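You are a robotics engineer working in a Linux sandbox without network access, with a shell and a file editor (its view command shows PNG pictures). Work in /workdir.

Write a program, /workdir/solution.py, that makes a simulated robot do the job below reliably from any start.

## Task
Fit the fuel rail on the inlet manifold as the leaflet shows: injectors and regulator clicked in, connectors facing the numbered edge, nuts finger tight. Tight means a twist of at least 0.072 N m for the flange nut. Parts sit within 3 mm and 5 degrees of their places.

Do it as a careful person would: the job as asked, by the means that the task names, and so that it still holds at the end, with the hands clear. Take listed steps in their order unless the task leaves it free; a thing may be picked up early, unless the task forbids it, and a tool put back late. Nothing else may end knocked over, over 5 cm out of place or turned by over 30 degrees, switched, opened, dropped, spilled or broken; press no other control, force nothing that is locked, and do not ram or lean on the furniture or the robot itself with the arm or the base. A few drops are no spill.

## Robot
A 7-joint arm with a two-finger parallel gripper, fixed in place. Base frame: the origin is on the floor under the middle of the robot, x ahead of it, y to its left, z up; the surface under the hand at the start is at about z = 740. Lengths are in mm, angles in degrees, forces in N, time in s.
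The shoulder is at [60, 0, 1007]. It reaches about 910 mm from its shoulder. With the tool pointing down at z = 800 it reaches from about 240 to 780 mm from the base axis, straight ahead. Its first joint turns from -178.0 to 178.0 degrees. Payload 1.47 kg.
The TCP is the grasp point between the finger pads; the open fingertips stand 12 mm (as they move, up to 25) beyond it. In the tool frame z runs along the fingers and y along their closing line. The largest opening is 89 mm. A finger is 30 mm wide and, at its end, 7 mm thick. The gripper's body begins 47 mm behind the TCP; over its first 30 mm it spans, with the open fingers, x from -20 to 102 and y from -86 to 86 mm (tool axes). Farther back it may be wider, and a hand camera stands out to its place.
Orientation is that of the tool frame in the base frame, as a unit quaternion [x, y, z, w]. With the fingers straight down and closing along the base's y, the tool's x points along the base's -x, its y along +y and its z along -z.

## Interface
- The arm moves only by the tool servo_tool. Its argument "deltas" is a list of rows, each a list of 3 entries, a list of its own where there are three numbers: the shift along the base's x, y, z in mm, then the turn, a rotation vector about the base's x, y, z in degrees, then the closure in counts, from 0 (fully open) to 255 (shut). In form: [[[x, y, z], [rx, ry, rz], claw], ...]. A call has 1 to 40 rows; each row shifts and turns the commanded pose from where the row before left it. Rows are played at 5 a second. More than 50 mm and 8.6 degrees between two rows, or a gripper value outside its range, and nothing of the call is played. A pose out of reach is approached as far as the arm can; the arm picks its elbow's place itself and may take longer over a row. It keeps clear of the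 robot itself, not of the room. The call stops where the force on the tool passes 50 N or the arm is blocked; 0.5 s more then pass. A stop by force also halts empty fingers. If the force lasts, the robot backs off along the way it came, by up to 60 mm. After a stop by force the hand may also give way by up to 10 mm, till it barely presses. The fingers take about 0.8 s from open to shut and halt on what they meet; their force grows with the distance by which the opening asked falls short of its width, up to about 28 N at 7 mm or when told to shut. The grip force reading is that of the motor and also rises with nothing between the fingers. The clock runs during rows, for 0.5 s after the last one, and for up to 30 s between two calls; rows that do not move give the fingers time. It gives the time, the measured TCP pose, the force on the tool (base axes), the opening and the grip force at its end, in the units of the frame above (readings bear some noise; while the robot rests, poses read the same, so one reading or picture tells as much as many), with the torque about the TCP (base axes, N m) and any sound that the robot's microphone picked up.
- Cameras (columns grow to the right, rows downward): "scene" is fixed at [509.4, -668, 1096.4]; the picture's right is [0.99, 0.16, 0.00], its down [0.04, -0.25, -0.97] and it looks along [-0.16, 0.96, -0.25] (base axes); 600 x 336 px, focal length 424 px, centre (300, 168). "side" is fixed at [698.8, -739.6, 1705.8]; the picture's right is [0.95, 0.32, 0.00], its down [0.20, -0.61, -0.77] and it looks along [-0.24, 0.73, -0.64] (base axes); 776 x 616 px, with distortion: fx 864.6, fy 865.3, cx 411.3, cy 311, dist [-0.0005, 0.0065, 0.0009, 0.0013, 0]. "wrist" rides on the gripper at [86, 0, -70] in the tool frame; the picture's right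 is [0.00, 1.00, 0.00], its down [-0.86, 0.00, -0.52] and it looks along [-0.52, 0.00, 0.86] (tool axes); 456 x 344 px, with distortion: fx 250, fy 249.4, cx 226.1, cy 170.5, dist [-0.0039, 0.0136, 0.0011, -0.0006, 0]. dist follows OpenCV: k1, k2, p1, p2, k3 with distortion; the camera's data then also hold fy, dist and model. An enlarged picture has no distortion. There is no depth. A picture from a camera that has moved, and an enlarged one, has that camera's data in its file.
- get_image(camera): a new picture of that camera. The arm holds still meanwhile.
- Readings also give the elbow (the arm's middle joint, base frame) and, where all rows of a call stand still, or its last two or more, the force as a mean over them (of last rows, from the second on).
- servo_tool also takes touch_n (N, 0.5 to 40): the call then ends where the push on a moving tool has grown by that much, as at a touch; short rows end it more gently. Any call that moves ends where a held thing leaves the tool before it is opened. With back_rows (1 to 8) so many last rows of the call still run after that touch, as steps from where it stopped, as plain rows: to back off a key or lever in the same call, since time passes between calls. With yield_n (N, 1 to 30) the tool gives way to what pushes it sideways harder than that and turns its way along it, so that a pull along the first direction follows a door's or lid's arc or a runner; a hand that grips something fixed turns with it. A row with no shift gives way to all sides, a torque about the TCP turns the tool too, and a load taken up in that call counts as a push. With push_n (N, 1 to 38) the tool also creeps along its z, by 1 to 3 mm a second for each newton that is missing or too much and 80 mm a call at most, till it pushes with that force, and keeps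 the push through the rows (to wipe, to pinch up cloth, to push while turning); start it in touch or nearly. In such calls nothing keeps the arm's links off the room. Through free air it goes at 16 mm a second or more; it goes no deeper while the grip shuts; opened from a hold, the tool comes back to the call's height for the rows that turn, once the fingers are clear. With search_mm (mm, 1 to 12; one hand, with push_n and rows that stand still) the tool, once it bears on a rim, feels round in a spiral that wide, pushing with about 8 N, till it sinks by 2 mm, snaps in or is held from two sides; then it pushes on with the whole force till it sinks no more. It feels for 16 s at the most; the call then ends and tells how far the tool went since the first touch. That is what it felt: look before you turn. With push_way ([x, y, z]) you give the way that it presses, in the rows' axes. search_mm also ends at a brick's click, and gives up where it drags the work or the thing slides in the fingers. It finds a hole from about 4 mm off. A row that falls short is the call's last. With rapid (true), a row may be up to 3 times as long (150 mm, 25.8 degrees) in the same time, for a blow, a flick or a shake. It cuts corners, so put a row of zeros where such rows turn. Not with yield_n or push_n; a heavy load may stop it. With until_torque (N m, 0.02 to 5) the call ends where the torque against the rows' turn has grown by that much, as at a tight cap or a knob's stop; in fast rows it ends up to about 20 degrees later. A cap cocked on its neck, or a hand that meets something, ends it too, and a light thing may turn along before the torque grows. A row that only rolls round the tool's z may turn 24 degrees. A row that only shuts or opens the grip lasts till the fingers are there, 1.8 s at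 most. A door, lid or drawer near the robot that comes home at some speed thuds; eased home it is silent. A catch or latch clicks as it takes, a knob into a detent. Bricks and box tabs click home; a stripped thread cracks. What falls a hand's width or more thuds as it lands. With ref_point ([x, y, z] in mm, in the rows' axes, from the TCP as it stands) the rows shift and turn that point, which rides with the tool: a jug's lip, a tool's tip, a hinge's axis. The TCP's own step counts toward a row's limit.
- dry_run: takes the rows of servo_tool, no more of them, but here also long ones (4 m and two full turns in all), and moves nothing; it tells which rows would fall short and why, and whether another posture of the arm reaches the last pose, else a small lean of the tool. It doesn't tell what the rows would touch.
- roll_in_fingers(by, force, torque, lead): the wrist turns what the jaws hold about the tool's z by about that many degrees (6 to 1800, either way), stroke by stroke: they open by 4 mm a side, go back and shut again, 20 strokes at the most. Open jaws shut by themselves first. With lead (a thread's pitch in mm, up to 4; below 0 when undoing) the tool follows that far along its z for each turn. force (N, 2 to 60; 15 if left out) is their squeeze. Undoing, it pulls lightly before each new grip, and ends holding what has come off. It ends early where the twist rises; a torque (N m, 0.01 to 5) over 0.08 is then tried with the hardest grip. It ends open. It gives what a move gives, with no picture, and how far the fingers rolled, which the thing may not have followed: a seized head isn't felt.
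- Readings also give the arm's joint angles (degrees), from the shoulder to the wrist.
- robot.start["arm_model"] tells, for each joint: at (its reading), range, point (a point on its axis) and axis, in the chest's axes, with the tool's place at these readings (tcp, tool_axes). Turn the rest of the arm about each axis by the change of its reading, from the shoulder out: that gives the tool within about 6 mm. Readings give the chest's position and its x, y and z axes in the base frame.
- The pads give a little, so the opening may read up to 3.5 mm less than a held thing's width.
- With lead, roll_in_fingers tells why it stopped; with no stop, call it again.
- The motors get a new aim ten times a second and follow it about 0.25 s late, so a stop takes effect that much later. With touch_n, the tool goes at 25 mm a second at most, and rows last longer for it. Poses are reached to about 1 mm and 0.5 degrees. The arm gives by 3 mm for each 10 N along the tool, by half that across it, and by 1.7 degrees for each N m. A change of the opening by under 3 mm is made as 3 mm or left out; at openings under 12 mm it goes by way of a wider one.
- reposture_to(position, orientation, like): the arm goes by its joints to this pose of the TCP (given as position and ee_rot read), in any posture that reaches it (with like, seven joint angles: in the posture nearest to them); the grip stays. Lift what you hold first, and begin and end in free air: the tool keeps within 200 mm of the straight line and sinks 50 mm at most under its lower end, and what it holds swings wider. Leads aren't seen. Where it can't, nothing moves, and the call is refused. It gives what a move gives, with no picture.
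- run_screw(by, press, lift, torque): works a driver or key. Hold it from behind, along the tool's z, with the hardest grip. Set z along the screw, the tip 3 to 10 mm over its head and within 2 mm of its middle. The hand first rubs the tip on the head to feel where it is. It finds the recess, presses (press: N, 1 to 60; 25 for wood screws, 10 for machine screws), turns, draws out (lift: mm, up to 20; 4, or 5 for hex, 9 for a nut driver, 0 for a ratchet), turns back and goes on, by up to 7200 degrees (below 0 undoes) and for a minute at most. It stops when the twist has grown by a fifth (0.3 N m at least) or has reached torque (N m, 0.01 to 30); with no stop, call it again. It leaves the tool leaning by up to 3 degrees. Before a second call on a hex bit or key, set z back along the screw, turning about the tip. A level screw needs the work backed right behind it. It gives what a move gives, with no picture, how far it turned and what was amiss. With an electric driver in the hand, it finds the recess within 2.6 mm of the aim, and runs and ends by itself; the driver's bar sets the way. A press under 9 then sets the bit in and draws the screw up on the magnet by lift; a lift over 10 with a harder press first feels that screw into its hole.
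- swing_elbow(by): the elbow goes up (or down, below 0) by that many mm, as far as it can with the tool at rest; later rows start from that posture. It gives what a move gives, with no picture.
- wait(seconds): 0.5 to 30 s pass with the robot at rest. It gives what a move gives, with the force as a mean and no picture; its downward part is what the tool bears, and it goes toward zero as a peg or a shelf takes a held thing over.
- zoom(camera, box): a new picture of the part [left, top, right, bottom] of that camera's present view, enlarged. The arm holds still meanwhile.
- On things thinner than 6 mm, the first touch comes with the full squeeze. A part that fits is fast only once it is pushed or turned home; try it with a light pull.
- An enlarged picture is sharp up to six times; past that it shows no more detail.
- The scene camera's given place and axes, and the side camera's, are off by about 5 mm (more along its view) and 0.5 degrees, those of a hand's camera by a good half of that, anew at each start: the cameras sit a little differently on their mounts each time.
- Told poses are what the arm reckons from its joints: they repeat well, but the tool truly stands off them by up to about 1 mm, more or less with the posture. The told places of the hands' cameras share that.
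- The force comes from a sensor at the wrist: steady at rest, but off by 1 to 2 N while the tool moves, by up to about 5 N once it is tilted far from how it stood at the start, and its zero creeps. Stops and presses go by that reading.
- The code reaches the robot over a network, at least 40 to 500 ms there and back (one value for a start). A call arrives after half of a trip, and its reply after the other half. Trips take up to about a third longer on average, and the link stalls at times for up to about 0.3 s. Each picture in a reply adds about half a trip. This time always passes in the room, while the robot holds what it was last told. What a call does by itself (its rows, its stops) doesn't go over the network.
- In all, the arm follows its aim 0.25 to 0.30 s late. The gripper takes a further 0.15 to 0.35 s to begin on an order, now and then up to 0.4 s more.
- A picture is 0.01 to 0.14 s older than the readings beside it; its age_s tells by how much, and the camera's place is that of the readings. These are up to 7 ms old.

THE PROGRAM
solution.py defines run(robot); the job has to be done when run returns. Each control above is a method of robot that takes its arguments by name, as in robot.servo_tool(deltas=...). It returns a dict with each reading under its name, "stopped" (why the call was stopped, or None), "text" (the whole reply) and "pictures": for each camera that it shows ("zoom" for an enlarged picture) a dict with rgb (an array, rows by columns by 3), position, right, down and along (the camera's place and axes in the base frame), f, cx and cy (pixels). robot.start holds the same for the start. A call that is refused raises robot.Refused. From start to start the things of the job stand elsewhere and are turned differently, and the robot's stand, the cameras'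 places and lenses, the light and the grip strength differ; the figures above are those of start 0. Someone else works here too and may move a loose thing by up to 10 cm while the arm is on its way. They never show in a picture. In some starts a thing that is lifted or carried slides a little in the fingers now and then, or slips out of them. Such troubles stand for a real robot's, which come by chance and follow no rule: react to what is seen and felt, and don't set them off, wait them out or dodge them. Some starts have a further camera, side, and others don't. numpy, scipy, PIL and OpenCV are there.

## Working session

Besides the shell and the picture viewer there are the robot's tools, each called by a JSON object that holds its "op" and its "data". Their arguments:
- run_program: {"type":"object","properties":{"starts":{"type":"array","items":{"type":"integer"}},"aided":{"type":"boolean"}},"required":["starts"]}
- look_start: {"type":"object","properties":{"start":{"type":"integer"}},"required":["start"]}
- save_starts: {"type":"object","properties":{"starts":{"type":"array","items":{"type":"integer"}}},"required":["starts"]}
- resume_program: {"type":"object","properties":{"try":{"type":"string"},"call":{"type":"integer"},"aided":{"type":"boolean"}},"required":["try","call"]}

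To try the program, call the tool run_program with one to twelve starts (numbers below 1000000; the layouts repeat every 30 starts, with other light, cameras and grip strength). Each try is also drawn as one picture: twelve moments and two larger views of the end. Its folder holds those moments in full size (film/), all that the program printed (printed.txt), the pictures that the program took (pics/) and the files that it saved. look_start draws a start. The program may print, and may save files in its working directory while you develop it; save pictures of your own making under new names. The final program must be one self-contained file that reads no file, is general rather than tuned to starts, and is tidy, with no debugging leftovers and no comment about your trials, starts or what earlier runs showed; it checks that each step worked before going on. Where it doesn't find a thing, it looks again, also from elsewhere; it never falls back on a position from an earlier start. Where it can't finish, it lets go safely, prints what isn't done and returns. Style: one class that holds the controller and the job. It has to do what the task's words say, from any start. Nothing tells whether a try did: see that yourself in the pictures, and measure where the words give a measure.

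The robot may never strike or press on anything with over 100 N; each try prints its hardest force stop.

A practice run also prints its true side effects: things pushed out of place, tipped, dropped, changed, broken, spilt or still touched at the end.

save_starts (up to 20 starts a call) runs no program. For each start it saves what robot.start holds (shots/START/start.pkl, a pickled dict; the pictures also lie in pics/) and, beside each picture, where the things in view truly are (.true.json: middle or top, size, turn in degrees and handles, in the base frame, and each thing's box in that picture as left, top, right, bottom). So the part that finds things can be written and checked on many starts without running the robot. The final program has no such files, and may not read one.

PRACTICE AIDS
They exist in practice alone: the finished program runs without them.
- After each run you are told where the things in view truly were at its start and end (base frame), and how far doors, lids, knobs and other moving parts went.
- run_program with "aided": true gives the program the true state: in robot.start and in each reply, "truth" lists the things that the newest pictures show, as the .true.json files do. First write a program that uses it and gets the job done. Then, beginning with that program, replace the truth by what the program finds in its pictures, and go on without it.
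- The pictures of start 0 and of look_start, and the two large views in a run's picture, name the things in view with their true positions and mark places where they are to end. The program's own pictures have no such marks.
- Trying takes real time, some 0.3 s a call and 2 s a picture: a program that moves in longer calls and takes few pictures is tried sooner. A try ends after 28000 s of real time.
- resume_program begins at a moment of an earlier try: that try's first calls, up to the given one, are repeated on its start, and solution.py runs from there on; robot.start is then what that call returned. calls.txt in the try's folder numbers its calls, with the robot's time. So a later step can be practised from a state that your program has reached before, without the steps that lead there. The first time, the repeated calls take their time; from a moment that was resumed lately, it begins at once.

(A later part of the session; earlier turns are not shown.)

```bash
cd /workdir; sed -n 760,1200p job.py
```

```text
                away = norm((path - end)[:, :2, 3], axis=1) + abs(spin(path, end)).max(1)
                needed = np.minimum(needed, room + away / 6)
            if (self.clearance(path, self.gap, self.things, True) < needed).any() or self.arm_clearance(angles).min() < 5:
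                lengths[a, b] = np.inf
            return path[-1:] if straight else path[::-2][::-1]

        while True:
            before = dijkstra(lengths, indices=0, return_predecessors=True)[1]
            if before[1] < 0:
                raise RuntimeError('no clear way for the hand')
            steps = [(before[1], 1)]
            while steps[0][0]:
                steps.insert(0, (before[steps[0][0]], steps[0][0]))
            legs.update({step: leg(*step) for step in steps if step not in legs})
            if all(np.isfinite(lengths[step]) for step in steps):
                return [pose for step in steps for pose in legs[step]]

    def travel(self, goal, mend=True):
        """Goes to a pose by a clear path, and mends the posture if the elbow has drifted to the side."""
        stopped = self.follow(self.route(goal), step=30 if self.held else 48)
        if stopped:
            raise RuntimeError(f'stopped on the way: {stopped}')
        swivel, shoulder, drift = self.reply['joint angles'][:3]
        if abs(drift) > (20 if abs(swivel) < 88 else 6) and not self.held:
            if goal[2, 3] > 1000:
                self.reposture(goal)
            elif abs(drift) > 45 and mend:
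                self.travel(self.lookout(self.bearing(goal[:3, 3])))
                self.travel(goal, mend=False)
            elif abs(shoulder) > 12:
                self.note(self.robot.swing_elbow(by=150))
        if norm((goal - self.tool)[:3, 3]) > 5 or norm(spin(self.tool, goal)) > 3:
            raise RuntimeError('the arm fell short')

    def reposture(self, goal):
        """Moves by the joints to a pose, into the plain posture with the elbow up."""
        self.note(self.robot.reposture_to(position=goal[:3, 3].tolist(),
                                          orientation=Rotation.from_matrix(goal[:3, :3]).as_quat().tolist(),
                                          like=self.solve(goal[None])[0][0].tolist()))

    def lookout(self, bearing):
        """A pose high over the table from which the camera looks outward."""
        bearing = np.clip(bearing, 6 - SWIVEL, SWIVEL - 6)
        return self.polar(bearing, 460, 1085) @ downward(bearing, 28)

    # ------------------------------------------------------------ seeing

    def picture(self, point=None, half=None):
        """A view from the wrist camera, enlarged to half mm around a point if one is given."""
        size = np.array(self.lens['rgb'].shape[1::-1], float)
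        centre, extent = size / 2, size / 2
        if point is not None:
            local = apply(inv(self.tool @ CAMERA), point)
            extent = extent * np.clip(self.lens['f'] * half / local[2] / extent[1], 1 / 6, 1)
            centre = local[:2] / local[2] * self.lens['f'] + [self.lens['cx'], self.lens['cy']]
            centre = np.clip(centre, extent, size - extent)
        shot = self.robot.zoom(camera='wrist', box=[*map(float, centre - extent), *map(float, centre + extent)])
        return self.develop(shot['pictures']['zoom'], self.tool, self.gap)

    def develop(self, picture, tool, gap):
        """A view: the picture's colour maps, its camera and where the hand doesn't cover it."""
        told = frame(picture['right'], picture['down'], picture['along'], picture['position'])
        view = Record(rgb=picture['rgb'], told=told, pose=told @ self.mount, f=picture['f'],
                      centre=np.array([picture['cx'], picture['cy']]),
                      seen=np.ones(picture['rgb'].shape[:2], np.float32))
        balls = hand_balls(gap)
        centres = apply(tool, balls[:, :3])
        depths = apply(inv(view.pose), centres)[:, 2]
        for pixel, depth, radius in zip(project(view, centres), depths, balls[:, 3]):
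            if depth > 40 and radius < 20:
                cv2.circle(view.seen, np.int32(pixel).tolist(), int((radius + 5) * view.f / depth), 0, -1)
        view.open = view.seen
        if self.table is not None:
            view.maps = classify(view.rgb, self.table)
        return view

    def all_of(self, kind, fixed=False):
        return [item for item in self.things if item.kind == kind and item.fixed == fixed]

    def uncovered(self, view, kind):
        """Where in the view a thing of this kind could show, and nothing known could be taken for it."""
        mask = view.seen.copy()
        for item in self.things:
            alike = 'block' in item.kind if 'block' in kind else kind in TINY and item.kind in ('injector', 'regulator', 'rail', 'leaflet')
            for solid in SHAPES[item.kind] if item.fixed or item.kind != kind else ():
                corners = apply(item.pose, solid.corners)
                if alike or (item.fixed and (corners[:, 2].max() > TABLE + 30 or kind == 'leaflet')):
                    paint(mask, project(view, corners), 0)
        return cv2.erode(mask, np.ones((3, 3), np.uint8))

    def find_leaflet(self, views):
        """The leaflet stands behind the manifold, with paper inside its border and none outside."""
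        edge = [(x, 0, 0) for x in range(-200, 201, 25)] + [(x, 0, z) for x in (-210, 210) for z in range(10, 150, 20)]
        inward = np.array([(0, 0, 1) if z == 0 else (-np.sign(x), 0, 0) for x, _, z in edge])
        inner = apply(turn(x=-30), edge + 7 * inward)
        outer = np.where(inward[:, 2:] > 0, np.array(edge) - [0, 9, 0], apply(turn(x=-30), edge - 9 * inward))
        x, y, yaw = np.array(list(product(range(-300, 301, 12), range(120, 381, 8), range(-45, 46, 3)))).T
        poses = self.manifold.pose @ shift(x, y) @ turn(z=yaw)
        scores = np.zeros(len(poses))
        for view in views:
            view.open = self.uncovered(view, 'leaflet')
            signed = (view.maps['paper'] - 0.5) * view.open
            for batch in np.array_split(np.arange(len(poses)), 8):
                inside, outside = (sample(signed, view, apply(poses[batch], points)) for points in (inner, outer))
                scores[batch] += np.minimum(inside, -outside).sum(1) + (inside - outside).sum(1) / 2
        leaflet = thing('leaflet', poses[scores.argmax()], fixed=True)
        return fit(leaflet, views, (20, 20, 0.05, 0.01, 0.01, 10), reach=12, colours=['paper'])

    def in_sight(self, item, views):
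        corners = apply(item.pose, CORNERS[item.kind])
        return np.max([sample(view.seen, view, corners) for view in views], axis=0).mean() > 0.9

    def search(self, kind, views, centre, half, floor=TABLE):
        """The things of a kind that the views show within a square, the likeliest first."""
        look = LOOKS[kind]
        step = float(np.clip(min(RADIUS[kind] / 10, half / 80), 1, 2.5))
        margin = int(2 * RADIUS[kind] / step) + 14
        grid = level_grid(np.array([centre[0], centre[1], floor + look.height]), half, step)
        for view in views:
            view.open = self.uncovered(view, kind)
        maps = mosaic(views, [view.open for view in views], look.colours, grid)
        maps = {colour: np.pad(values, margin) for colour, values in maps.items()}
        main = maps[look.colours[0]]
        origin = grid[0, 0] - [margin * step, margin * step, look.height]
        poses = [turn(z=yaw) @ resting(kind, rest) for rest in look.rests for yaw in look.yaws]
        stencils = [stencil(kind, pose, step) for pose in poses]
        size = len(stencils[0][look.colours[0]]) // 2
        blur = min(RADIUS[kind] / 4, 20) / step
        seeds = cv2.GaussianBlur(main, (0, 0), blur) - cv2.blur(main, (int(10 * blur) | 1,) * 2)
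        if self.bench is not None:
            on_bench = np.zeros_like(main)
            paint(on_bench, (self.bench - origin[:2]) / step, 1)
            seeds *= on_bench
        found = []
        for _ in range(look.tries):
            row, column = np.unravel_index(seeds.argmax(), seeds.shape)
            if seeds.max() < 0.15:
                break
            top, left = max(row - margin, 0), max(column - margin, 0)
            window = np.s_[top:row + margin + 1, left:column + margin + 1]
            guesses = []
            for group in np.split(np.arange(len(poses)), len(look.rests)):
                matches = [cv2.minMaxLoc(sum(cv2.matchTemplate(maps[colour][window], weights, cv2.TM_CCORR)
                                             for colour, weights in stencils[i].items())) for i in group]
                best = np.argmax([match[1] for match in matches])
                _, score, _, (x, y) = matches[best]
                if score > 0.25:
                    item = thing(kind, shift(*origin + step * np.array([left + x + size, top + y + size, 0])) @ poses[group[best]])
                    item.match = score
                    guesses.append(fit(item, views, self.slack(kind, half), reach=np.clip(RADIUS[kind] / 8, 4, 20)))
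            if guesses:
                item = max(guesses, key=lambda guess: evidence(guess, views))
                found.append(item)
                for solid, image in product(SHAPES[kind], (main, seeds)):
                    paint(image, (apply(item.pose, solid.corners) - origin)[:, :2] / step, 0)
            cv2.circle(seeds, (int(column), int(row)), int(3 * blur), 0, -1)
            if guesses and item.match > 0.6 and look.count == 1:
                break
        return sorted(found, key=lambda item: -item.match)

    @staticmethod
    def slack(kind, half):
        if kind in ('injector', 'regulator'):
            return (10, 10, 3, 20, 20, 20) if half < 200 else (10, 10, 0.5, 3, 3, 20)
        return (20, 20, 0.05, 0.01, 0.01, 10)

    def outline_bench(self, views, centre):
        """The outline of the table, as the hull of the large patches of its colour."""
        grid = level_grid(np.array([centre[0], centre[1], TABLE]), 900, 4)
        bare = mosaic(views, [view.seen for view in views], ['table'], grid)['table']
        patches = cv2.morphologyEx(np.uint8(bare > 0.5), cv2.MORPH_OPEN, np.ones((3, 3), np.uint8))
        _, labels, stats, _ = cv2.connectedComponentsWithStats(patches)
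        large = np.uint8((stats[labels, cv2.CC_STAT_AREA] > 600) & (labels > 0))
        self.bench = cv2.convexHull(np.float32(grid[cv2.dilate(large, np.ones((13, 13), np.uint8)) > 0][:, :2]))[:, 0]

    def scan(self, views, centre):
        """Lists the loose things that the views show."""
        for kind in ('injector block', 'regulator block', 'rail', 'regulator', 'injector'):
            found = self.search(kind, views, centre, 750)
            for item in found:
                item.doubt = 1 if self.believable(item, views) else 40
                item.doubt += 25 * sum(norm(middle(item) - point) < 10 for point in self.mirages)
            self.things += sorted(found, key=lambda item: item.doubt)[:LOOKS[kind].count - len(self.all_of(kind, True))]
        step = 1.5
        grid = level_grid(np.array([centre[0], centre[1], TABLE + 12]), 750, step)
        masks = [self.uncovered(view, 'nut') for view in views]
        scores, brightness = spots(mosaic(views, masks, ['grey', 'grey tint', 'light', 'table', 'wood', 'blue'], grid), step)
        on_bench = np.zeros_like(scores)
        paint(on_bench, (self.bench - grid[0, 0, :2]) / step, 1)
        scores *= on_bench
        if self.slipped_at is not None:
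            scores *= 1 + 0.7 * ramp(norm((grid - self.slipped_at)[..., :2], axis=2), 160, 60) * ramp(scores, 0.6, 0.3)
        for point in self.mirages:
            scores[norm((grid - point)[..., :2], axis=2) < 10] *= 0.6
        for spare in range(-sum(2 - len(self.all_of(kind, fixed=True)) for kind in TINY), 2 + self.tries):
            peak = np.unravel_index(scores.argmax(), scores.shape)
            if scores[peak] > (0.15 if spare < 0 or self.tries > 2 else 0.3):
                item = thing('nut' if brightness[peak] > 0.25 else 'spacer', shift(*grid[peak][:2], TABLE))
                item.doubt = 1 + 60 * ramp(scores[peak], 0.65, 0.2)
                self.things.append(item)
            scores[norm(grid - grid[peak], axis=2) < 15] = 0

    def believable(self, item, views):
        return item.match > 0.35 and item.score > 0.3 and self.in_sight(item, views)

    def look(self, point, half, attitude=None, sides=(0,), skip=None):
        """Enlarged views of a point from nearly above, if possible with the tool turned to this attitude.

        sides: for each view, the angle by which the camera stands to the side.
        """
        bearing = self.bearing(point)
        attitudes = [downward(bearing + yaw, lean) for yaw in range(-135, 136, 45) for lean in (0, 15, 30)]
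        costs = [12 + norm(spin(self.tool, pose)) / 30 for pose in attitudes]
        if attitude is not None:
            attitudes.append(frame(*attitude[:3, :3].T))
            costs.append(0)
        choices = list(product(range(len(attitudes)), (10, 17, 25, 32), (135, 160, 200, 250, 320)))
        index, angle, span = (np.array(column) for column in zip(*choices))
        turned = np.array(attitudes)[index]
        spread = np.degrees(np.arctan(0.7 * half / span))
        costs = np.array(costs)[index] + span / 40 + 40 * ramp(31 - angle + spread, 32, 42)
        costs += 20 * ramp(angle + spread, 42, 52)
        stations = []
        for side in sides:
            rays = unit(np.stack([-np.tan(np.radians(angle)), 0 * angle + np.tan(np.radians(side)), 1 + 0 * angle], 1))
            rays = (turned[:, :3, :3] @ rays[..., None])[..., 0]
            stations.append(shift(*(point - rays * span[:, None]).T) @ turned @ shift(*-CAMERA[:3, 3]))
            sightline = point - rays[:, None] * np.arange(30, 135, 15)[:, None]
            costs += 20 * ramp(self.room(sightline, 0, self.others(skip)).min(1), half / 3, 0)
            costs += (np.degrees(np.arccos(-rays[:, 2])) / 10) ** 2 / len(sides)
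            costs += np.where(self.clearance(stations[-1], self.gap, self.things, True) > 12, 0, np.inf)
        for poses in stations:
            costs = self.rate(poses, self.gap, self.things, costs, most=10)
        if not np.isfinite(costs.min()):
            raise RuntimeError('no place to look from')
        views = []
        for pose in sorted((poses[costs.argmin()] for poses in stations), key=lambda p: norm(p - self.tool)):
            self.travel(pose)
            views.append(self.picture(point, half))
        return views

    def find_ring(self, point, radius, sign=1, reach=4):
        view, = self.look(point, radius + reach + 8)
        return ring(view, point, radius, reach, sign)

    def find_manifold(self):
        """Sweeps the camera round, first toward the front, until the blue plate is in sight."""
        start = self.bearing(self.tool[:3, 3])
        self.reposture(self.lookout(np.clip(start, -80, 80)))
        self.things, views = [], []
        for swing in (0, 35, 70, -35, 105, -70, 140):
            self.travel(self.lookout(start - np.copysign(1, start) * swing))
            views.append(self.picture())
            self.table = table_colour([view.rgb for view in views])
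            for view in views:
                view.maps = classify(view.rgb, self.table)
            for item in self.search('manifold', views, self.shoulder, 850):
                facing = item.pose[:3, 1] @ unit(item.pose[:3, 3] - self.shoulder)
                if item.match > 0.45 and facing > 0.4:
                    item.fixed = True
                    self.manifold, self.things = item, [item]
                    return
        raise RuntimeError('the manifold is not in sight')

    def calibrate(self):
        """Finds how the camera sits on the hand, and the manifold's place, from its bosses and studs."""
        views = []
        for x, yaws in ((-70, (0, 100, 200)), (70, (160, 60, -20))):
            for yaw in yaws:
                self.travel(self.manifold.pose @ shift(x, -15, 215) @ downward(yaw + 10 * (self.tries % 3)))
                views.append(self.picture())
        first = self.manifold.pose

        def poses(values):
            return shift(*values[:3]) @ turn(*values[3:6]), first @ shift(*values[6:9]) @ turn(z=values[9])

        def misses(values):
            mount, manifold = poses(values)
            pairs = [(apply(inv(told @ mount) @ manifold, mark), ray) for told, mark, ray in sightings]
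            return np.concatenate([(local - ray * local[2])[:2] for local, ray in pairs]
                                  + [values / [20, 20, 20, 2, 2, 2, 50, 50, 3, 20]])

        values = np.zeros(10)
        for reach, marks in ((12, [(b, BORE, 1) for b in BOSSES]),
                             (2, [(b, BORE, 1) for b in BOSSES] + [(s, 3, -1) for s in STUDS])):
            sightings = []
            for view, (mark, radius, sign) in product(views, marks):
                centre = ring(view, apply(self.manifold.pose, mark), radius, reach, sign)
                if centre is not None:
                    local = apply(inv(view.pose), centre)
                    sightings.append((view.told, mark, local / local[2]))
            if len(sightings) < 8:
                raise RuntimeError('the bosses are not in sight')
            result = least_squares(misses, values, loss='soft_l1', f_scale=0.3)
            values = result.x
            self.mount, self.manifold.pose = poses(values)
            for view in views:
                view.pose = view.told @ self.mount
        if np.median(abs(result.fun)) > 0.6:
            raise RuntimeError('the bosses do not match the manifold')

    def survey(self):
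        """Looks over the whole table and lists all that lies on it."""
        centre = self.manifold.pose[:3, 3]
        stations = [(side, 580, 1060, 31) for side in (-48, -16, 16, 48)] + [(side, 390, 1060, 24) for side in (42, 0, -42)]
        mirror = 1 if wrap(self.bearing(self.tool[:3, 3]) - self.bearing(centre)) < 0 else -1
        views, swing = [], (0, 0, 12, -12, 26, -26)[self.tries % 6]
        for side, radius, height, lean in stations:
            bearing = np.clip(self.bearing(centre) + mirror * side + swing, 6 - SWIVEL, SWIVEL - 6)
            self.travel(self.polar(bearing, radius, height) @ downward(bearing, lean))
            views.append(self.picture())
        self.outline_bench(views, centre)
        self.things = [item for item in self.things if item.fixed and item.kind != 'leaflet']
        self.things.append(self.find_leaflet(views))
        self.scan(views, centre)

    def sight_tabs(self, rail, attitude):
        """Measures an upright rail by the holes in its tabs, and tells whether both were found."""
        if rail.pose[2, 2] < 0.9:
            return False
        views = [self.look(apply(rail.pose, tab), 60, attitude, skip=rail)[0] for tab in TABS]
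        guess = fit(thing('rail', rail.pose), views, (10, 10, 0.3, 0.3, 0.3, 5))
        holes = [ring(view, apply(guess.pose, tab), 5.15, 3) for view, tab in zip(views, TABS)]
        if holes[0] is None or holes[1] is None:
            return False
        rail.pose = shift(*np.mean(holes, 0)) @ turn(z=heading(holes[1] - holes[0])) @ shift(*-np.mean(TABS, 0))
        return True

    @staticmethod
    def sight_bore(part, views, floor):
        """Measures a nut or spacer that stands on an end by its bore, and tells whether that was found."""
        for kind, (height, radius) in TINY.items():
            mouths = [ring(view, np.array([*middle(part)[:2], floor + height]), radius, 13) for view in views]
            if all(mouth is not None for mouth in mouths) and norm(mouths[0] - mouths[1]) < 2.5:
                rims = [ring(view, mouth, 8, 1, -1) for view, mouth in zip(views, mouths)]
                flange_up = kind == 'nut' and all(rim is not None and norm(rim - mouth) < 1 for rim, mouth in zip(rims, mouths))
                part.kind, part.pose = kind, shift(*np.mean(mouths, 0)) @ (turn(x=180) if flange_up else shift(z=-height))
                return True
        return False

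    def examine(self, part, attitude=None):
        """Measures a loose part closely, and tells whether it is there."""
        if part.kind == 'rail' and self.sight_tabs(part, attitude):
            return True
        centre = middle(part)
        views = self.look(centre, max(RADIUS[part.kind] + 16, 32), attitude, (-15, 15), part)
        supports = [item for item in self.things if item.kind not in PINCHES]
        floors = [TABLE] + [z for z in (TABLE + 8, TABLE + 21)
                            if part.kind != 'rail' and self.room(np.array([[*centre[:2], z]]), 0, supports)[0] < 10]
        if part.kind in TINY and any(self.sight_bore(part, views, floor) for floor in floors):
            return True
        if part.kind in TINY:
            guesses = [on_side(kind, views, centre, floor) for kind, floor in product(TINY, floors)]
            best = max((guess for guess in guesses if guess.score > 1), key=lambda guess: guess.score, default=None)
        else:
            guesses = []
            for floor in floors:
                found = [(norm((middle(item) - centre)[:2]), item) for item in self.search(part.kind, views, centre, RADIUS[part.kind] + 25, floor)
                         if self.believable(item, views)]
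                guesses += [item for away, item in sorted(found, key=lambda pair: pair[0])[:1] if away < 20 + 20 * (part.kind == 'rail')]
            best = max(guesses, key=lambda guess: evidence(guess, views), default=None)
        if best is None:
            return False
        if best.kind == 'regulator':
            reverse = thing(best.kind, best.pose @ shift(z=59.5) @ turn(x=180))
            best = max(best, fit(reverse, views, self.slack(best.kind, 0)), key=lambda guess: evidence(guess, views))
        part.kind, part.pose = best.kind, best.pose
        if part.kind in DEPTHS:
            settle(part, views)
        elif part.kind == 'rail':
            self.sight_tabs(part, attitude)
        return True

    def standing(self, kind, pose, attitude=None):
        """The injector or regulator that stands about at this pose, measured closely, or None."""
        centre = apply(pose, MIDDLE[kind])
        self.spread(FULL_GAP)
        known = [item for item in self.things if item.kind == kind and norm(middle(item) - centre) < 25]
        self.things = [item for item in self.things if all(item is not other for other in known)]
        part = thing(kind, pose, fixed=True)
        self.things.append(part)
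        views = self.look(centre, RADIUS[kind] + 16, attitude, (-15, 15), part)
        colours = LOOKS[kind].colours[:1]
        guesses = [fit(thing(kind, pose @ turn(z=yaw)), views, (5, 5, 0.05, 0.01, 0.01, 20), colours=colours)
                   for yaw in range(0, 360, 40 if kind == 'injector' else 360)]
        part.pose = max(guesses, key=lambda guess: evidence(guess, views)).pose
        leaning = fit(thing(kind, part.pose), views, (5, 5, 2, 5, 5, 20), 4, colours=colours)
        fit(leaning, views, (5, 5, 2, 5, 5, 20), 2.5, colours=colours, sharp=True)
        fit(part, views, (5, 5, 2, 0.01, 0.01, 20), 2.5, colours=colours, sharp=True)
        if leaning.score > part.score + 0.05 and leaning.pose[2, 2] > np.cos(np.radians(10)):
            part.pose, part.score = leaning.pose, leaning.score
        if part.score > 0.7:
            part.pose[2, 3] = pose[2, 3]
            return part
        self.things = self.others(part) + [item for item in known if not item.fixed]
        return None

    # ------------------------------------------------------------ planning grips

    def grips(self, part, up, limit):
        """Ways to take a part, the best first.

        up: the direction that is to point up where it is put. limit: how far the tool may lean from that.
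        """
        choices, upright = [], limit == 0
        for point, directions, width, cost in PINCHES[part.kind]:
            centre = apply(part.pose, point)
            tools, costs = [np.empty((0, 4, 4))], [[]]
            for direction in directions:
                closing = part.pose[:3, :3] @ direction
                skew = 0 if directions is AROUND else np.sort(abs(direction))[1]
                if abs(closing[2]) > (0.3 if directions is AROUND else 0.7) or (upright and skew + abs(up @ closing) > 0.02):
                    continue
                down = -up if upright else unit(closing * closing[2] - UP)
                lean, across, depth = np.array(list(product(
                    [0] if upright else (0, -7, 7, -15, 15, -22, 22, -30, 30, -42, 42, -50, 50, -58, 58),
                    [0] if upright else (0, -5, 5, -9, 9, -12, 12), (2.7, 3.5, 4.5, 6, 9, 13)))).T
                base = frame(np.cross(closing, down), closing, down, centre)
                tools.append(base @ turn(y=lean) @ shift(across, 0, depth - fingertip(width)))
                costs.append(cost + 12 * abs(closing[2]) + 14 * skew + abs(lean) / 30 + abs(across) / 10
                             + 10 * ramp(np.minimum(depth, 15 - abs(across)), 7, 2) + depth / 20)
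            tools, costs = np.concatenate(tools), np.concatenate(costs)
            tilts = np.degrees(np.arccos(np.clip(-tools[:, :3, 2] @ up, -1, 1)))
            tips = [(x, y, fingertip(width)) for x in (-14, 14) for y in (-width / 2 - 7, width / 2 + 7)]
            fine = (tilts < limit + 1) & (apply(tools, tips)[..., 2].min(1) > TABLE + (2.4 if part.kind == 'nut' else 1.8))
            tools, costs = tools[fine], (costs + 6 * ramp(tilts, 35, 60) + np.maximum(tilts - STEEPEST, 0))[fine]
            balls = hand_balls(width)
            costs[self.room(apply(tools, balls[:, :3]), balls[:, 3], [part]).min(1) < -1.9] = np.inf
            for miss in self.misses if len(tools) else ():
                alike = abs(tools[:, :3, 1] @ miss[:3, 1]) * (tools[:, :3, 2] @ miss[:3, 2])
                costs += 10 * (norm((tools - miss)[:, :3, 3], axis=1) < 25) * ramp(alike, 0.85, 1)
            for spare, extra in ((14, 0), (7, 5)):
                rated = self.rate(tools, width + spare, self.others(part), costs + extra, 200, 'aslant')
                choices += [Record(tool=tools[i], width=width, gap=width + spare, cost=rated[i])
                            for i in np.flatnonzero(np.isfinite(rated))]
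        return sorted(choices, key=lambda grip: grip.cost)

    def pair(self, part, places, costs=0.0, limit=61):
        """The best grip with which the part can also be put at one of these places, or None."""
        best, tried, carry = None, [], places @ inv(part.pose)
        for grip in self.grips(part, carry[0, 2, :3], limit) if len(places) else ():
```

```bash
cd /workdir; sed -n 1200,1673p job.py
```

```text
        for grip in self.grips(part, carry[0, 2, :3], limit) if len(places) else ():
            if len(tried) == 30 or (best and grip.cost > best.cost - 3):
                break
            if any(norm(spin(grip.tool, other.tool)) < 7 and grip.width == other.width for other in tried):
                continue
            tried.append(grip)
            rated = grip.cost + self.rate(carry @ grip.tool, grip.gap, self.others(part), costs, 10, 'straight')
            if np.isfinite(rated.min()) and (best is None or rated.min() < best.cost):
                best = Record(part=part, grip=grip, place=places[rated.argmin()], cost=rated.min(), aside=False)
        return best

    def free_places(self, part, attitude):
        """Poses in this attitude, but for the yaw, on bare table where the part would be easy to take; and their costs."""
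        side, radius, yaw = np.array(list(product(range(-66, 67, 6), range(300, 641, 40), range(0, 360, 30)))).T
        bearing = np.clip(self.bearing(self.manifold.pose[:3, 3]) + side, 15 - SWIVEL, SWIVEL - 15)
        places = self.polar(bearing, radius, TABLE) @ turn(z=yaw) @ resting(part.kind, frame(*attitude[:3, :3].T))
        balls = part_balls(part.kind)
        points = apply(places, balls[:, :3])
        edges = unit(np.roll(self.bench, -1, 0) - self.bench)
        inward = np.column_stack([-edges[:, 1], edges[:, 0]])
        inside = (points[..., :2] @ inward.T - (self.bench * inward).sum(1)).min((1, 2)) > 75
        wide = self.room(points, balls[:, 3] + (10 if part.kind == 'rail' else 40), self.others(part)).min(1)
        costs = 20 * ramp(wide, 30, 0) + norm(points.mean(1) - middle(part), axis=1) / 100 + abs(radius - 480) / 40
        costs += 10 * ramp(abs(bearing), 65, 85) + 15 * part.moves * ramp(norm(points.mean(1) - middle(part), axis=1), 150, 50)
        if part.kind in DEPTHS:
            costs += 15 * ramp(abs(abs(wrap(heading(places[:, :3, 2]) - bearing)) - 110), 20, 50)
        best = np.argsort(np.where(inside & (wide > 0), costs, np.inf))[:min(150, (inside & (wide > 0)).sum())]
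        return places[best], costs[best]

    def lowest_place(self, part, attitude, hold, gap):
        """The best free place for a part with this pose in the tool's frame, as low as the hand gets; and its cost."""
        places, costs = self.free_places(part, attitude)
        if not len(places):
            raise RuntimeError('no bare spot on the table')
        places = shift(z=max(0, 3 - headroom(places[0] @ inv(hold), gap))) @ places
        costs = self.rate(places @ inv(hold), gap, self.others(part), costs, 10, 'straight')
        return places[costs.argmin()], costs.min()

    def plan_aside(self, part):
        """How to lay a part where it is easy to take; an injector or the regulator flat on its side, if that can be."""
        attitudes = [part.pose]
        if part.kind in DEPTHS:
            roll = -heading(-part.pose[2, :2])
            attitudes.insert(0, turn(y=90) @ turn(z=180 * round(roll / 180) if part.kind == 'injector' else roll))
        for attitude in attitudes:
            plan = self.pair(part, *self.free_places(part, attitude))
            if plan:
                plan.aside, plan.cost = True, plan.cost / 2 + 45 + 30 * part.moves
                return plan
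        return None

    def plan_righting(self, part):
        """How to turn a part that fell over back up, as far as the hand can lean, and lay it aside."""
        options = []
        for grip in self.grips(part, part.pose[:3, 2], 180):
            hold = inv(grip.tool) @ part.pose
            lean = min(np.degrees(np.arccos(np.clip(-hold[2, 2], -1, 1))), STEEPEST)
            attitude = turn(x=180) @ turn(*lean * unit(np.cross(Z, hold[:3, 2]))) @ frame(*hold[:3, :3].T)
            fall = max(0, -headroom(shift(z=TABLE) @ resting(part.kind, attitude) @ inv(hold), grip.gap))
            options.append((grip.cost + fall / 2, grip, attitude, hold))
        for cost, grip, attitude, hold in sorted(options, key=lambda option: option[0])[:12]:
            place, strain = self.lowest_place(part, attitude, hold, grip.gap)
            if np.isfinite(strain):
                return Record(part=part, grip=grip, place=place, cost=45 + (cost + strain) / 4, aside=True)
        return None

    def plan(self, part, places):
        """How to bring a part to one of the places: at once, or by first laying it aside."""
        plan = self.pair(part, places, limit=61 if part.kind in DEPTHS else 0)
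        if plan and plan.cost < 45:
            return plan
        fallen = part.kind not in DEPTHS and part.pose[2, 2] < 0.9
        detour = (fallen and self.plan_righting(part)) or self.plan_aside(part)
        return min(filter(None, (plan, detour)), key=lambda p: p.cost, default=None)

    def plan_here(self, part, places):
        """How to take a part that stands in a hole or on a stud from straight above, for one of the places."""
        plan = self.pair(part, places, limit=0)
        if plan is None:
            raise RuntimeError(f'the {part.kind} cannot be taken where it stands')
        return plan

    # ------------------------------------------------------------ handling

    def reach(self, part, grip):
        """Brings the open fingers around a part, and returns the shift that leads back out."""
        out = self.way_out(grip.tool[None], grip.gap, self.others(part), True)[0][0]
        self.spread(grip.gap)
        self.travel(shift(*out) @ grip.tool)
        stopped = self.follow([shift(*22 * unit(out)) @ grip.tool], step=10, touch_n=5)
        if not stopped or norm((grip.tool - self.tool)[:3, 3]) < 25:
            self.follow([grip.tool], step=3, touch_n=4)
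        if norm((grip.tool - self.tool)[:3, 3]) > 2.5:
            self.back_out(grip, out, 'the fingers met something beside the part')
        return out

    def back_out(self, grip, out, why):
        self.misses.append(grip.tool)
        self.set_gap(grip.gap)
        self.follow([shift(*out) @ grip.tool], step=10)
        raise RuntimeError(why)

    def take(self, part, grip):
        """Grips a part, and returns the shift that leads back out."""
        out = self.reach(part, grip)
        self.set_gap(0)
        if abs(self.gap - grip.width) > 3:
            self.back_out(grip, out, f'the fingers missed the {part.kind}')
        offset = apply(inv(grip.tool), self.tool[:3, 3]) * [1, 0, 1]
        self.held = Record(kind=part.kind, grip=shift(*-offset) @ inv(grip.tool) @ part.pose, home=part.pose,
                           width=self.gap, opening=grip.gap, firm=True)
        self.things = self.others(part)
        return out

    def tool_for(self, place):
        return place @ inv(self.held.grip)

    def release(self, fixed=False, rise=45):
        item, opening = thing(self.held.kind, self.tool @ self.held.grip, fixed), self.held.opening
        self.held = None
        self.things.append(item)
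        self.set_gap(opening)
        self.rise(rise)
        return item

    def put_down(self, place):
        goal = self.tool_for(place)
        self.travel(shift(z=45) @ goal)
        self.follow([shift(z=-np.clip(headroom(goal, self.gap), 2, 15)) @ goal], step=2.5, touch_n=3)
        return self.release()

    def insert(self, place, depth):
        """Lowers the held part by depth into or onto its place, and feels round where it meets the rim."""
        goal = self.tool_for(place)
        self.travel(shift(z=depth + 14) @ goal)
        self.clicked = False
        if not self.follow([shift(z=-6) @ goal], step=2.5, touch_n=3):
            raise RuntimeError(f'the {self.held.kind} passed by its place')
        caught = max(3, depth - 8)
        for feel in ({'yield_n': 1.5}, {'search_mm': 5}, {'yield_n': 1.5}, None):
            print('  ins', np.round((self.tool - goal)[:3, 3], 1), np.round(spin(goal, self.tool), 1), self.reply['contact_force'])
            off = (self.tool - goal)[:3, 3]
            if off[2] > depth + 3 or norm(off[:2]) > 4:
                break
            if off[2] < (3 if feel else caught):
                return
            if off[2] < caught and 'search_mm' in feel:
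                self.play(jiggle() + STILL * 4, push_n=9, push_way=[0, 0, -1])
            elif feel:
                self.play(STILL * 14, push_n=6, push_way=[0, 0, -1], **feel)
        raise RuntimeError(f'the {self.held.kind} did not go into its place')

    def choose(self, kind, places):
        """Finds a part, measures it closely and plans how to bring it to one of the places."""
        for _ in range(8):
            plans = filter(None, [self.plan(part, places) for part in self.all_of(kind)])
            plan = min(plans, key=lambda p: p.cost + 2 * p.part.doubt, default=None)
            unsure = [item for item in self.things if item.doubt and (item.kind == kind or {item.kind, kind} == set(TINY))]
            if plan is None and not unsure:
                break
            part = plan.part if plan else min(unsure, key=lambda item: item.doubt)
            self.spread(FULL_GAP)
            self.mirages.append(middle(part))
            if self.examine(part, plan.grip.tool if plan and not plan.aside and self.tries % 3 < 2 else None):
                self.mirages.pop()
                part.doubt = 0
                plan = self.plan(part, places) if part.kind == kind else None
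                if plan:
                    return plan
            else:
                self.things = self.others(part)
                if part.doubt < 10:
                    raise RuntimeError(f'the {part.kind} is not where it was seen')
        raise RuntimeError(f'no {kind} can be taken')

    def pick_up(self, plan):
        """Picks up a part, and lays it aside if that is the plan."""
        print('  plan', round(plan.cost, 1), plan.aside)
        out = self.take(plan.part, plan.grip)
        self.move_by(out)
        if plan.aside:
            self.put_down(plan.place).moves = plan.part.moves + 1

    def fetch(self, kind, places):
        """Picks up a part in a grip that serves for one of the places, and returns that place."""
        for _ in range(4):
            plan = self.choose(kind, places)
            self.pick_up(plan)
            if not plan.aside:
                return plan.place
        raise RuntimeError(f'the {kind} does not come to lie where it can be taken')

    def clear_block(self, block):
        """Lays aside the injectors that lie on the block."""
        for part in self.all_of('injector'):
            if self.room(middle(part)[None], 0, [block])[0] < 25 and self.examine(part):
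                plan = apply(part.pose, CORNERS[part.kind])[:, 2].min() > TABLE + 10 and self.plan_aside(part)
                if plan:
                    self.pick_up(plan)

    def block_places(self, block):
        """The poses of an injector in the block's free holes from which it can be taken from above, and one that stands there."""
        view, = self.look(middle(block) + 11 * UP, RADIUS[block.kind] * 0.8, skip=block)
        guesses = apply(block.pose, HOLES)
        holes = [ring(view, guess, BORE, 12) for guess in guesses]
        free = np.array([hole is not None for hole in holes])
        if free.sum() < 2:
            raise RuntimeError('the holes of the injector block are not in sight')
        mouths = np.array([hole for hole in holes if hole is not None])
        self.things = [item for item in self.things if not (item.fixed and item.kind == 'injector' and item.pose[2, 3] < TABLE + 20)]
        tips = guesses[~free] + (mouths - guesses[free]).mean(0) - DEPTHS['injector'] * UP
        parts = [self.standing('injector', shift(*tip)) for tip in tips]
        if self.tries:
            self.clear_block(block)
        places = np.concatenate([shift(*mouth - DEPTHS['injector'] * UP) @ turn(z=np.arange(0, 360, 15)) for mouth in mouths])
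        usable = np.isfinite(self.rate(places @ shift(z=47) @ downward(90), 35, self.things, most=100))
        return places[usable], next(filter(None, parts), None)

    def stand_up(self, kind, seats):
        """Stands a part in its seat, or an injector in the block if that will serve, and returns its pose."""
        places = seats
        for block in self.all_of('injector block') if kind == 'injector' and self.tries % 6 != 5 else ():
            holes, part = self.block_places(block)
            if part:
                return part.pose
            places = holes if len(holes) else seats
        place = self.fetch(kind, places)
        self.insert(place, DEPTHS[kind])
        part = self.release(fixed=True)
        part.pose = shift(*place[:3, 3]) @ turn(z=heading(part.pose[:3, 0]))
        return part.pose

    def press(self, force):
        """Pushes straight down and eases off."""
        z = self.tool.copy()
        self.play(STILL * 20, push_n=force, yield_n=4)
        print('  press', self.clicked, np.round((self.tool - z)[:3, 3], 1), np.round(spin(z, self.tool), 1), self.reply['contact_force'], self.reply['moment'])
        self.lower(-12, 5)

    def click_in(self):
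        """Presses the held part home and lets go. It is fast if it clicked or resists a light pull."""
        if not self.clicked:
            self.press(21)
        z = self.tool.copy()
        resists = self.lower(-4, 6)
        print('  pull', resists, np.round((self.tool - z)[:3, 3], 1), self.reply['contact_force'])
        if not resists:
            self.lower(10, 3)
        self.release(fixed=True)
        return self.clicked or resists

    def thumb_in(self, part):
        """Presses on a part's top with the shut fingers, harder than a grip can, and tells whether it clicked."""
        top = apply(part.pose, (0, 0, CORNERS[part.kind][:, 2].max()))
        poses = shift(*top + fingertip(0) * UP) @ downward(np.arange(0, 360, 15))
        self.spread(0)
        thumb = poses[self.rate(poses, 0, self.others(part)).argmin()]
        self.travel(shift(z=20) @ thumb)
        self.follow([shift(z=-12) @ thumb], step=2, touch_n=3)
        self.press(32)
        self.rise(30)
        return self.clicked

    # ------------------------------------------------------------ the job

    def on_manifold(self, point, yaws=0.0):
        return self.manifold.pose @ shift(*point) @ turn(z=yaws)

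    def plug_in(self, kind, mouth, yaws):
        """Clicks an injector or the regulator into the hole with this mouth, turned to one of the yaws."""
        hole, fast, pressed = self.find_ring(mouth, BORE), False, False
        seats = shift(*(mouth if hole is None else hole) - DEPTHS[kind] * UP) @ turn(z=yaws)
        pose = seats[0]
        if hole is not None or not self.standing(kind, pose):
            self.replace(kind, apply(pose, MIDDLE[kind]), None)
            pose = self.stand_up(kind, seats)
        for _ in range(6):
            part = self.standing(kind, pose, self.tool if fast else None)
            if part is None:
                raise RuntimeError(f'the {kind} does not stand where it was put')
            seated = norm((part.pose - seats[0])[:3, 3]) < 10
            error = wrap(yaws[0] - heading(part.pose[:3, 0])) if len(yaws) == 1 else 0.0
            print('  off', np.round((part.pose - seats[0])[:3, 3], 1), round(error, 1))
            if pressed and abs(error) < 3.2:
                if fast:
                    return
                fast = pressed = self.thumb_in(part)
                continue
            plan = self.plan_here(part, seats)
            self.take(part, plan.grip)
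            if seated and not pressed:
                self.clicked = False
                pose = shift(*part.pose[:3, 3]) @ turn(z=heading(part.pose[:3, 0]) + error)
                self.follow([self.tool_for(pose)], until_torque=0.4)
            else:
                self.rise(35)
                self.insert(plan.place, DEPTHS[kind])
                pose = plan.place
            fast, pressed = self.click_in(), True
        raise RuntimeError(f'the {kind} is not clicked in straight')

    def fit_injector(self, boss):
        self.plug_in('injector', apply(self.manifold.pose, boss), [heading(self.manifold.pose[:3, 0])])

    def stud_top(self, stud):
        top = self.find_ring(apply(self.manifold.pose, stud), 3, -1, 3)
        if top is None:
            raise RuntimeError('a stud is not in sight')
        return top

    def replace(self, kind, point, item):
        """Puts the item, if there is one, in the list instead of the things of its kind at this point."""
        self.things = [other for other in self.things if other.kind != kind or norm(middle(other) - point) > 25]
        self.things += [item] if item else []
        return item

    def spacer_on(self, stud):
        """The spacer on a stud, known by the mouth of its bore, or None."""
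        mouth = apply(self.manifold.pose, (*stud[:2], SPACER_TOP))
        self.spread(FULL_GAP)
        found = any(ring(view, mouth, TINY['spacer'][1], 2) is not None for view in self.look(mouth, 25, sides=(-15, 15)))
        return self.replace('spacer', mouth, thing('spacer', shift(*mouth - 20 * UP), fixed=True) if found else None)

    def fit_spacer(self, stud):
        if not self.spacer_on(stud):
            length = stud[2] - POST_TOP
            self.insert(self.fetch('spacer', shift(*self.stud_top(stud) - length * UP) @ ANY_YAW), length)
            self.release(fixed=True)
            if not self.spacer_on(stud):
                raise RuntimeError('the spacer is not on its stud')

    def rail_on(self, seat):
        """The rail on the manifold, measured closely at its tabs, or None."""
        self.spread(FULL_GAP)
        rail, views = thing('rail', shift(z=8) @ seat, fixed=True), []
        self.replace('rail', middle(rail), rail)
        for tab in TABS:
            views += self.look(apply(seat, tab * [1, 0.5, 1]), 50, sides=(-15, 15), skip=rail)
        fit(rail, views, (10, 10, 20, 20, 10, 10), reach=10)
        print('  rail', round(rail.score, 2), np.round(apply(rail.pose, TABS) - apply(seat, TABS), 1).tolist())
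        self.things = self.others(rail)
        return self.replace('rail', middle(rail), rail if rail.score > 0.45 else None)

    def fit_rail(self):
        seat = self.on_manifold([0, 0, SPACER_TOP - 26])
        rail = self.rail_on(seat) if self.tries else None
        for _ in range(3):
            if rail and abs(apply(rail.pose, TABS) - apply(seat, TABS)).max() < 2.5:
                return
            if rail:
                self.take(rail, self.plan_here(rail, seat[None]).grip)
                self.rise(35)
            else:
                self.fetch('rail', seat[None])
            self.insert(seat, STUDS[0][2] - SPACER_TOP)
            self.press(15)
            self.release(fixed=True)
            rail = self.rail_on(seat)
            if rail is None:
                break
        raise RuntimeError('the rail does not sit on the spacers')

    def nut_on(self, stud):
        """The nut on a stud, measured closely, or None if the red tab shows round the stud."""
        point = apply(self.manifold.pose, (*stud[:2], TAB_TOP + PILOT / 2))
        self.spread(FULL_GAP)
        views = self.look(point + 5 * UP, 25, sides=(-15, 15))
        bare = np.mean([sample(view.maps['red'], view, point + 7.2 * AROUND) for view in views])
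        nut = fit(thing('nut', shift(*point), fixed=True), views, (2, 2, 8, 0.01, 0.01, 0.01), 4, colours=['grey'])
        print('  nut', round(bare, 2), round(nut.score, 2), np.round(nut.pose[:3, 3] - point + PILOT / 2 * UP, 1))
        return self.replace('nut', point, nut if bare < 0.4 else None)

    def run_down(self, nut, travel):
        """Rolls a nut down its thread by at most this travel, and tells whether it came finger tight."""
        grip = self.plan_here(nut, nut.pose[None]).grip
        self.reach(nut, grip)
        left, stopped = 360 * travel / PITCH, None
        while left > 0 and not stopped:
            stopped = self.note(self.robot.roll_in_fingers(by=min(1800, left + 10), force=15, torque=TWIST, lead=PITCH))
            left -= max(self.reply['fingers rolled'], 100)
            print('  rolled', left, stopped, np.round((self.tool - grip.tool)[:3, 3], 1))
        self.set_gap(0)
        tight = self.play([(0 * UP, -1.5 * UP)] * 14 + STILL, until_torque=TWIST)
        print('  tight', tight, self.gap, self.reply['moment'])
        tight = 'torque' in str(tight) and self.gap > 11
        self.set_gap(grip.gap)
        self.rise(40)
        return tight

    def fit_nut(self, stud):
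        nut = self.nut_on(stud)
        if not nut:
            self.insert(self.fetch('nut', shift(*self.stud_top(stud) - PILOT * UP) @ ANY_YAW), PILOT)
            self.release(fixed=True)
            nut = self.nut_on(stud)
        tight = False
        for _ in range(4):
            if not nut:
                break
            height = (inv(self.manifold.pose) @ nut.pose)[2, 3] - TAB_TOP
            if tight and height < 3:
                return
            tight = self.run_down(nut, np.clip(height + 1.5, 1.5, 9.5))
            nut = self.nut_on(stud)
        raise RuntimeError('the nut is not tight on its stud')

    def fit_regulator(self):
        rail, = self.all_of('rail', fixed=True)
        self.plug_in('regulator', apply(rail.pose, SOCKET), np.arange(0, 360, 15))

    def let_go(self):
        """Lays what the hand holds on the bare table, and brings the hand clear."""
        if self.held:
            self.held.firm = False
        self.play(STILL * 4)
        if self.held and self.gap > 3:
            self.rise(30)
            attitude = self.held.home
            if self.held.kind in DEPTHS and attitude[2, 2] > 0.9:
                attitude = turn(*50 * (attitude @ inv(self.held.grip))[:3, 1]) @ attitude
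            part = thing(self.held.kind, self.tool @ self.held.grip)
            self.put_down(self.lowest_place(part, attitude, self.held.grip, self.held.opening)[0])
        else:
            self.held = None
            self.set_gap(self.gap + 10)
            self.rise(40 if self.tool[2, 3] < 1000 else 0)
        self.spread(FULL_GAP)

    def take_stock(self):
        """Frees the hand and finds where everything is."""
        if self.bench is None:
            self.find_manifold()
            self.calibrate()
        else:
            self.let_go()
        self.survey()

    def attempt(self, step, *arguments):
        """Runs a step, and takes stock anew whenever it goes wrong. Tells whether it worked in the end."""
        for self.tries in range(12):
            try:
                if self.tries or self.bench is None:
                    self.take_stock()
                step(*arguments)
                self.slipped_at = None
                return True
            except (RuntimeError, self.robot.Refused) as trouble:
                print(f'Trying again: {trouble}.')
        return False

    def withdraw(self):
        """Leaves the hand empty and high over the table."""
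        for _ in range(3):
            try:
                self.let_go()
                self.travel(self.lookout(self.bearing(self.tool[:3, 3])))
                return
            except (RuntimeError, self.robot.Refused) as trouble:
                print(f'The hand is not clear yet: {trouble}.')

    def run(self):
        steps = [(f'injector {number}', self.fit_injector, boss) for number, boss in enumerate(BOSSES, 1)]
        steps += [(f'spacer {number}', self.fit_spacer, stud) for number, stud in enumerate(STUDS, 1)]
        steps += [('rail', self.fit_rail)]
        steps += [(f'nut {number}', self.fit_nut, stud) for number, stud in enumerate(STUDS, 1)]
        steps += [('regulator', self.fit_regulator)]
        while steps and self.attempt(*steps[0][1:]):
            steps.pop(0)
        self.withdraw()
        print('Not fitted: ' + ', '.join(name for name, *_ in steps) + '.' if steps else 'All parts are fitted.')


def run(robot):
    FuelRailJob(robot).run()
```

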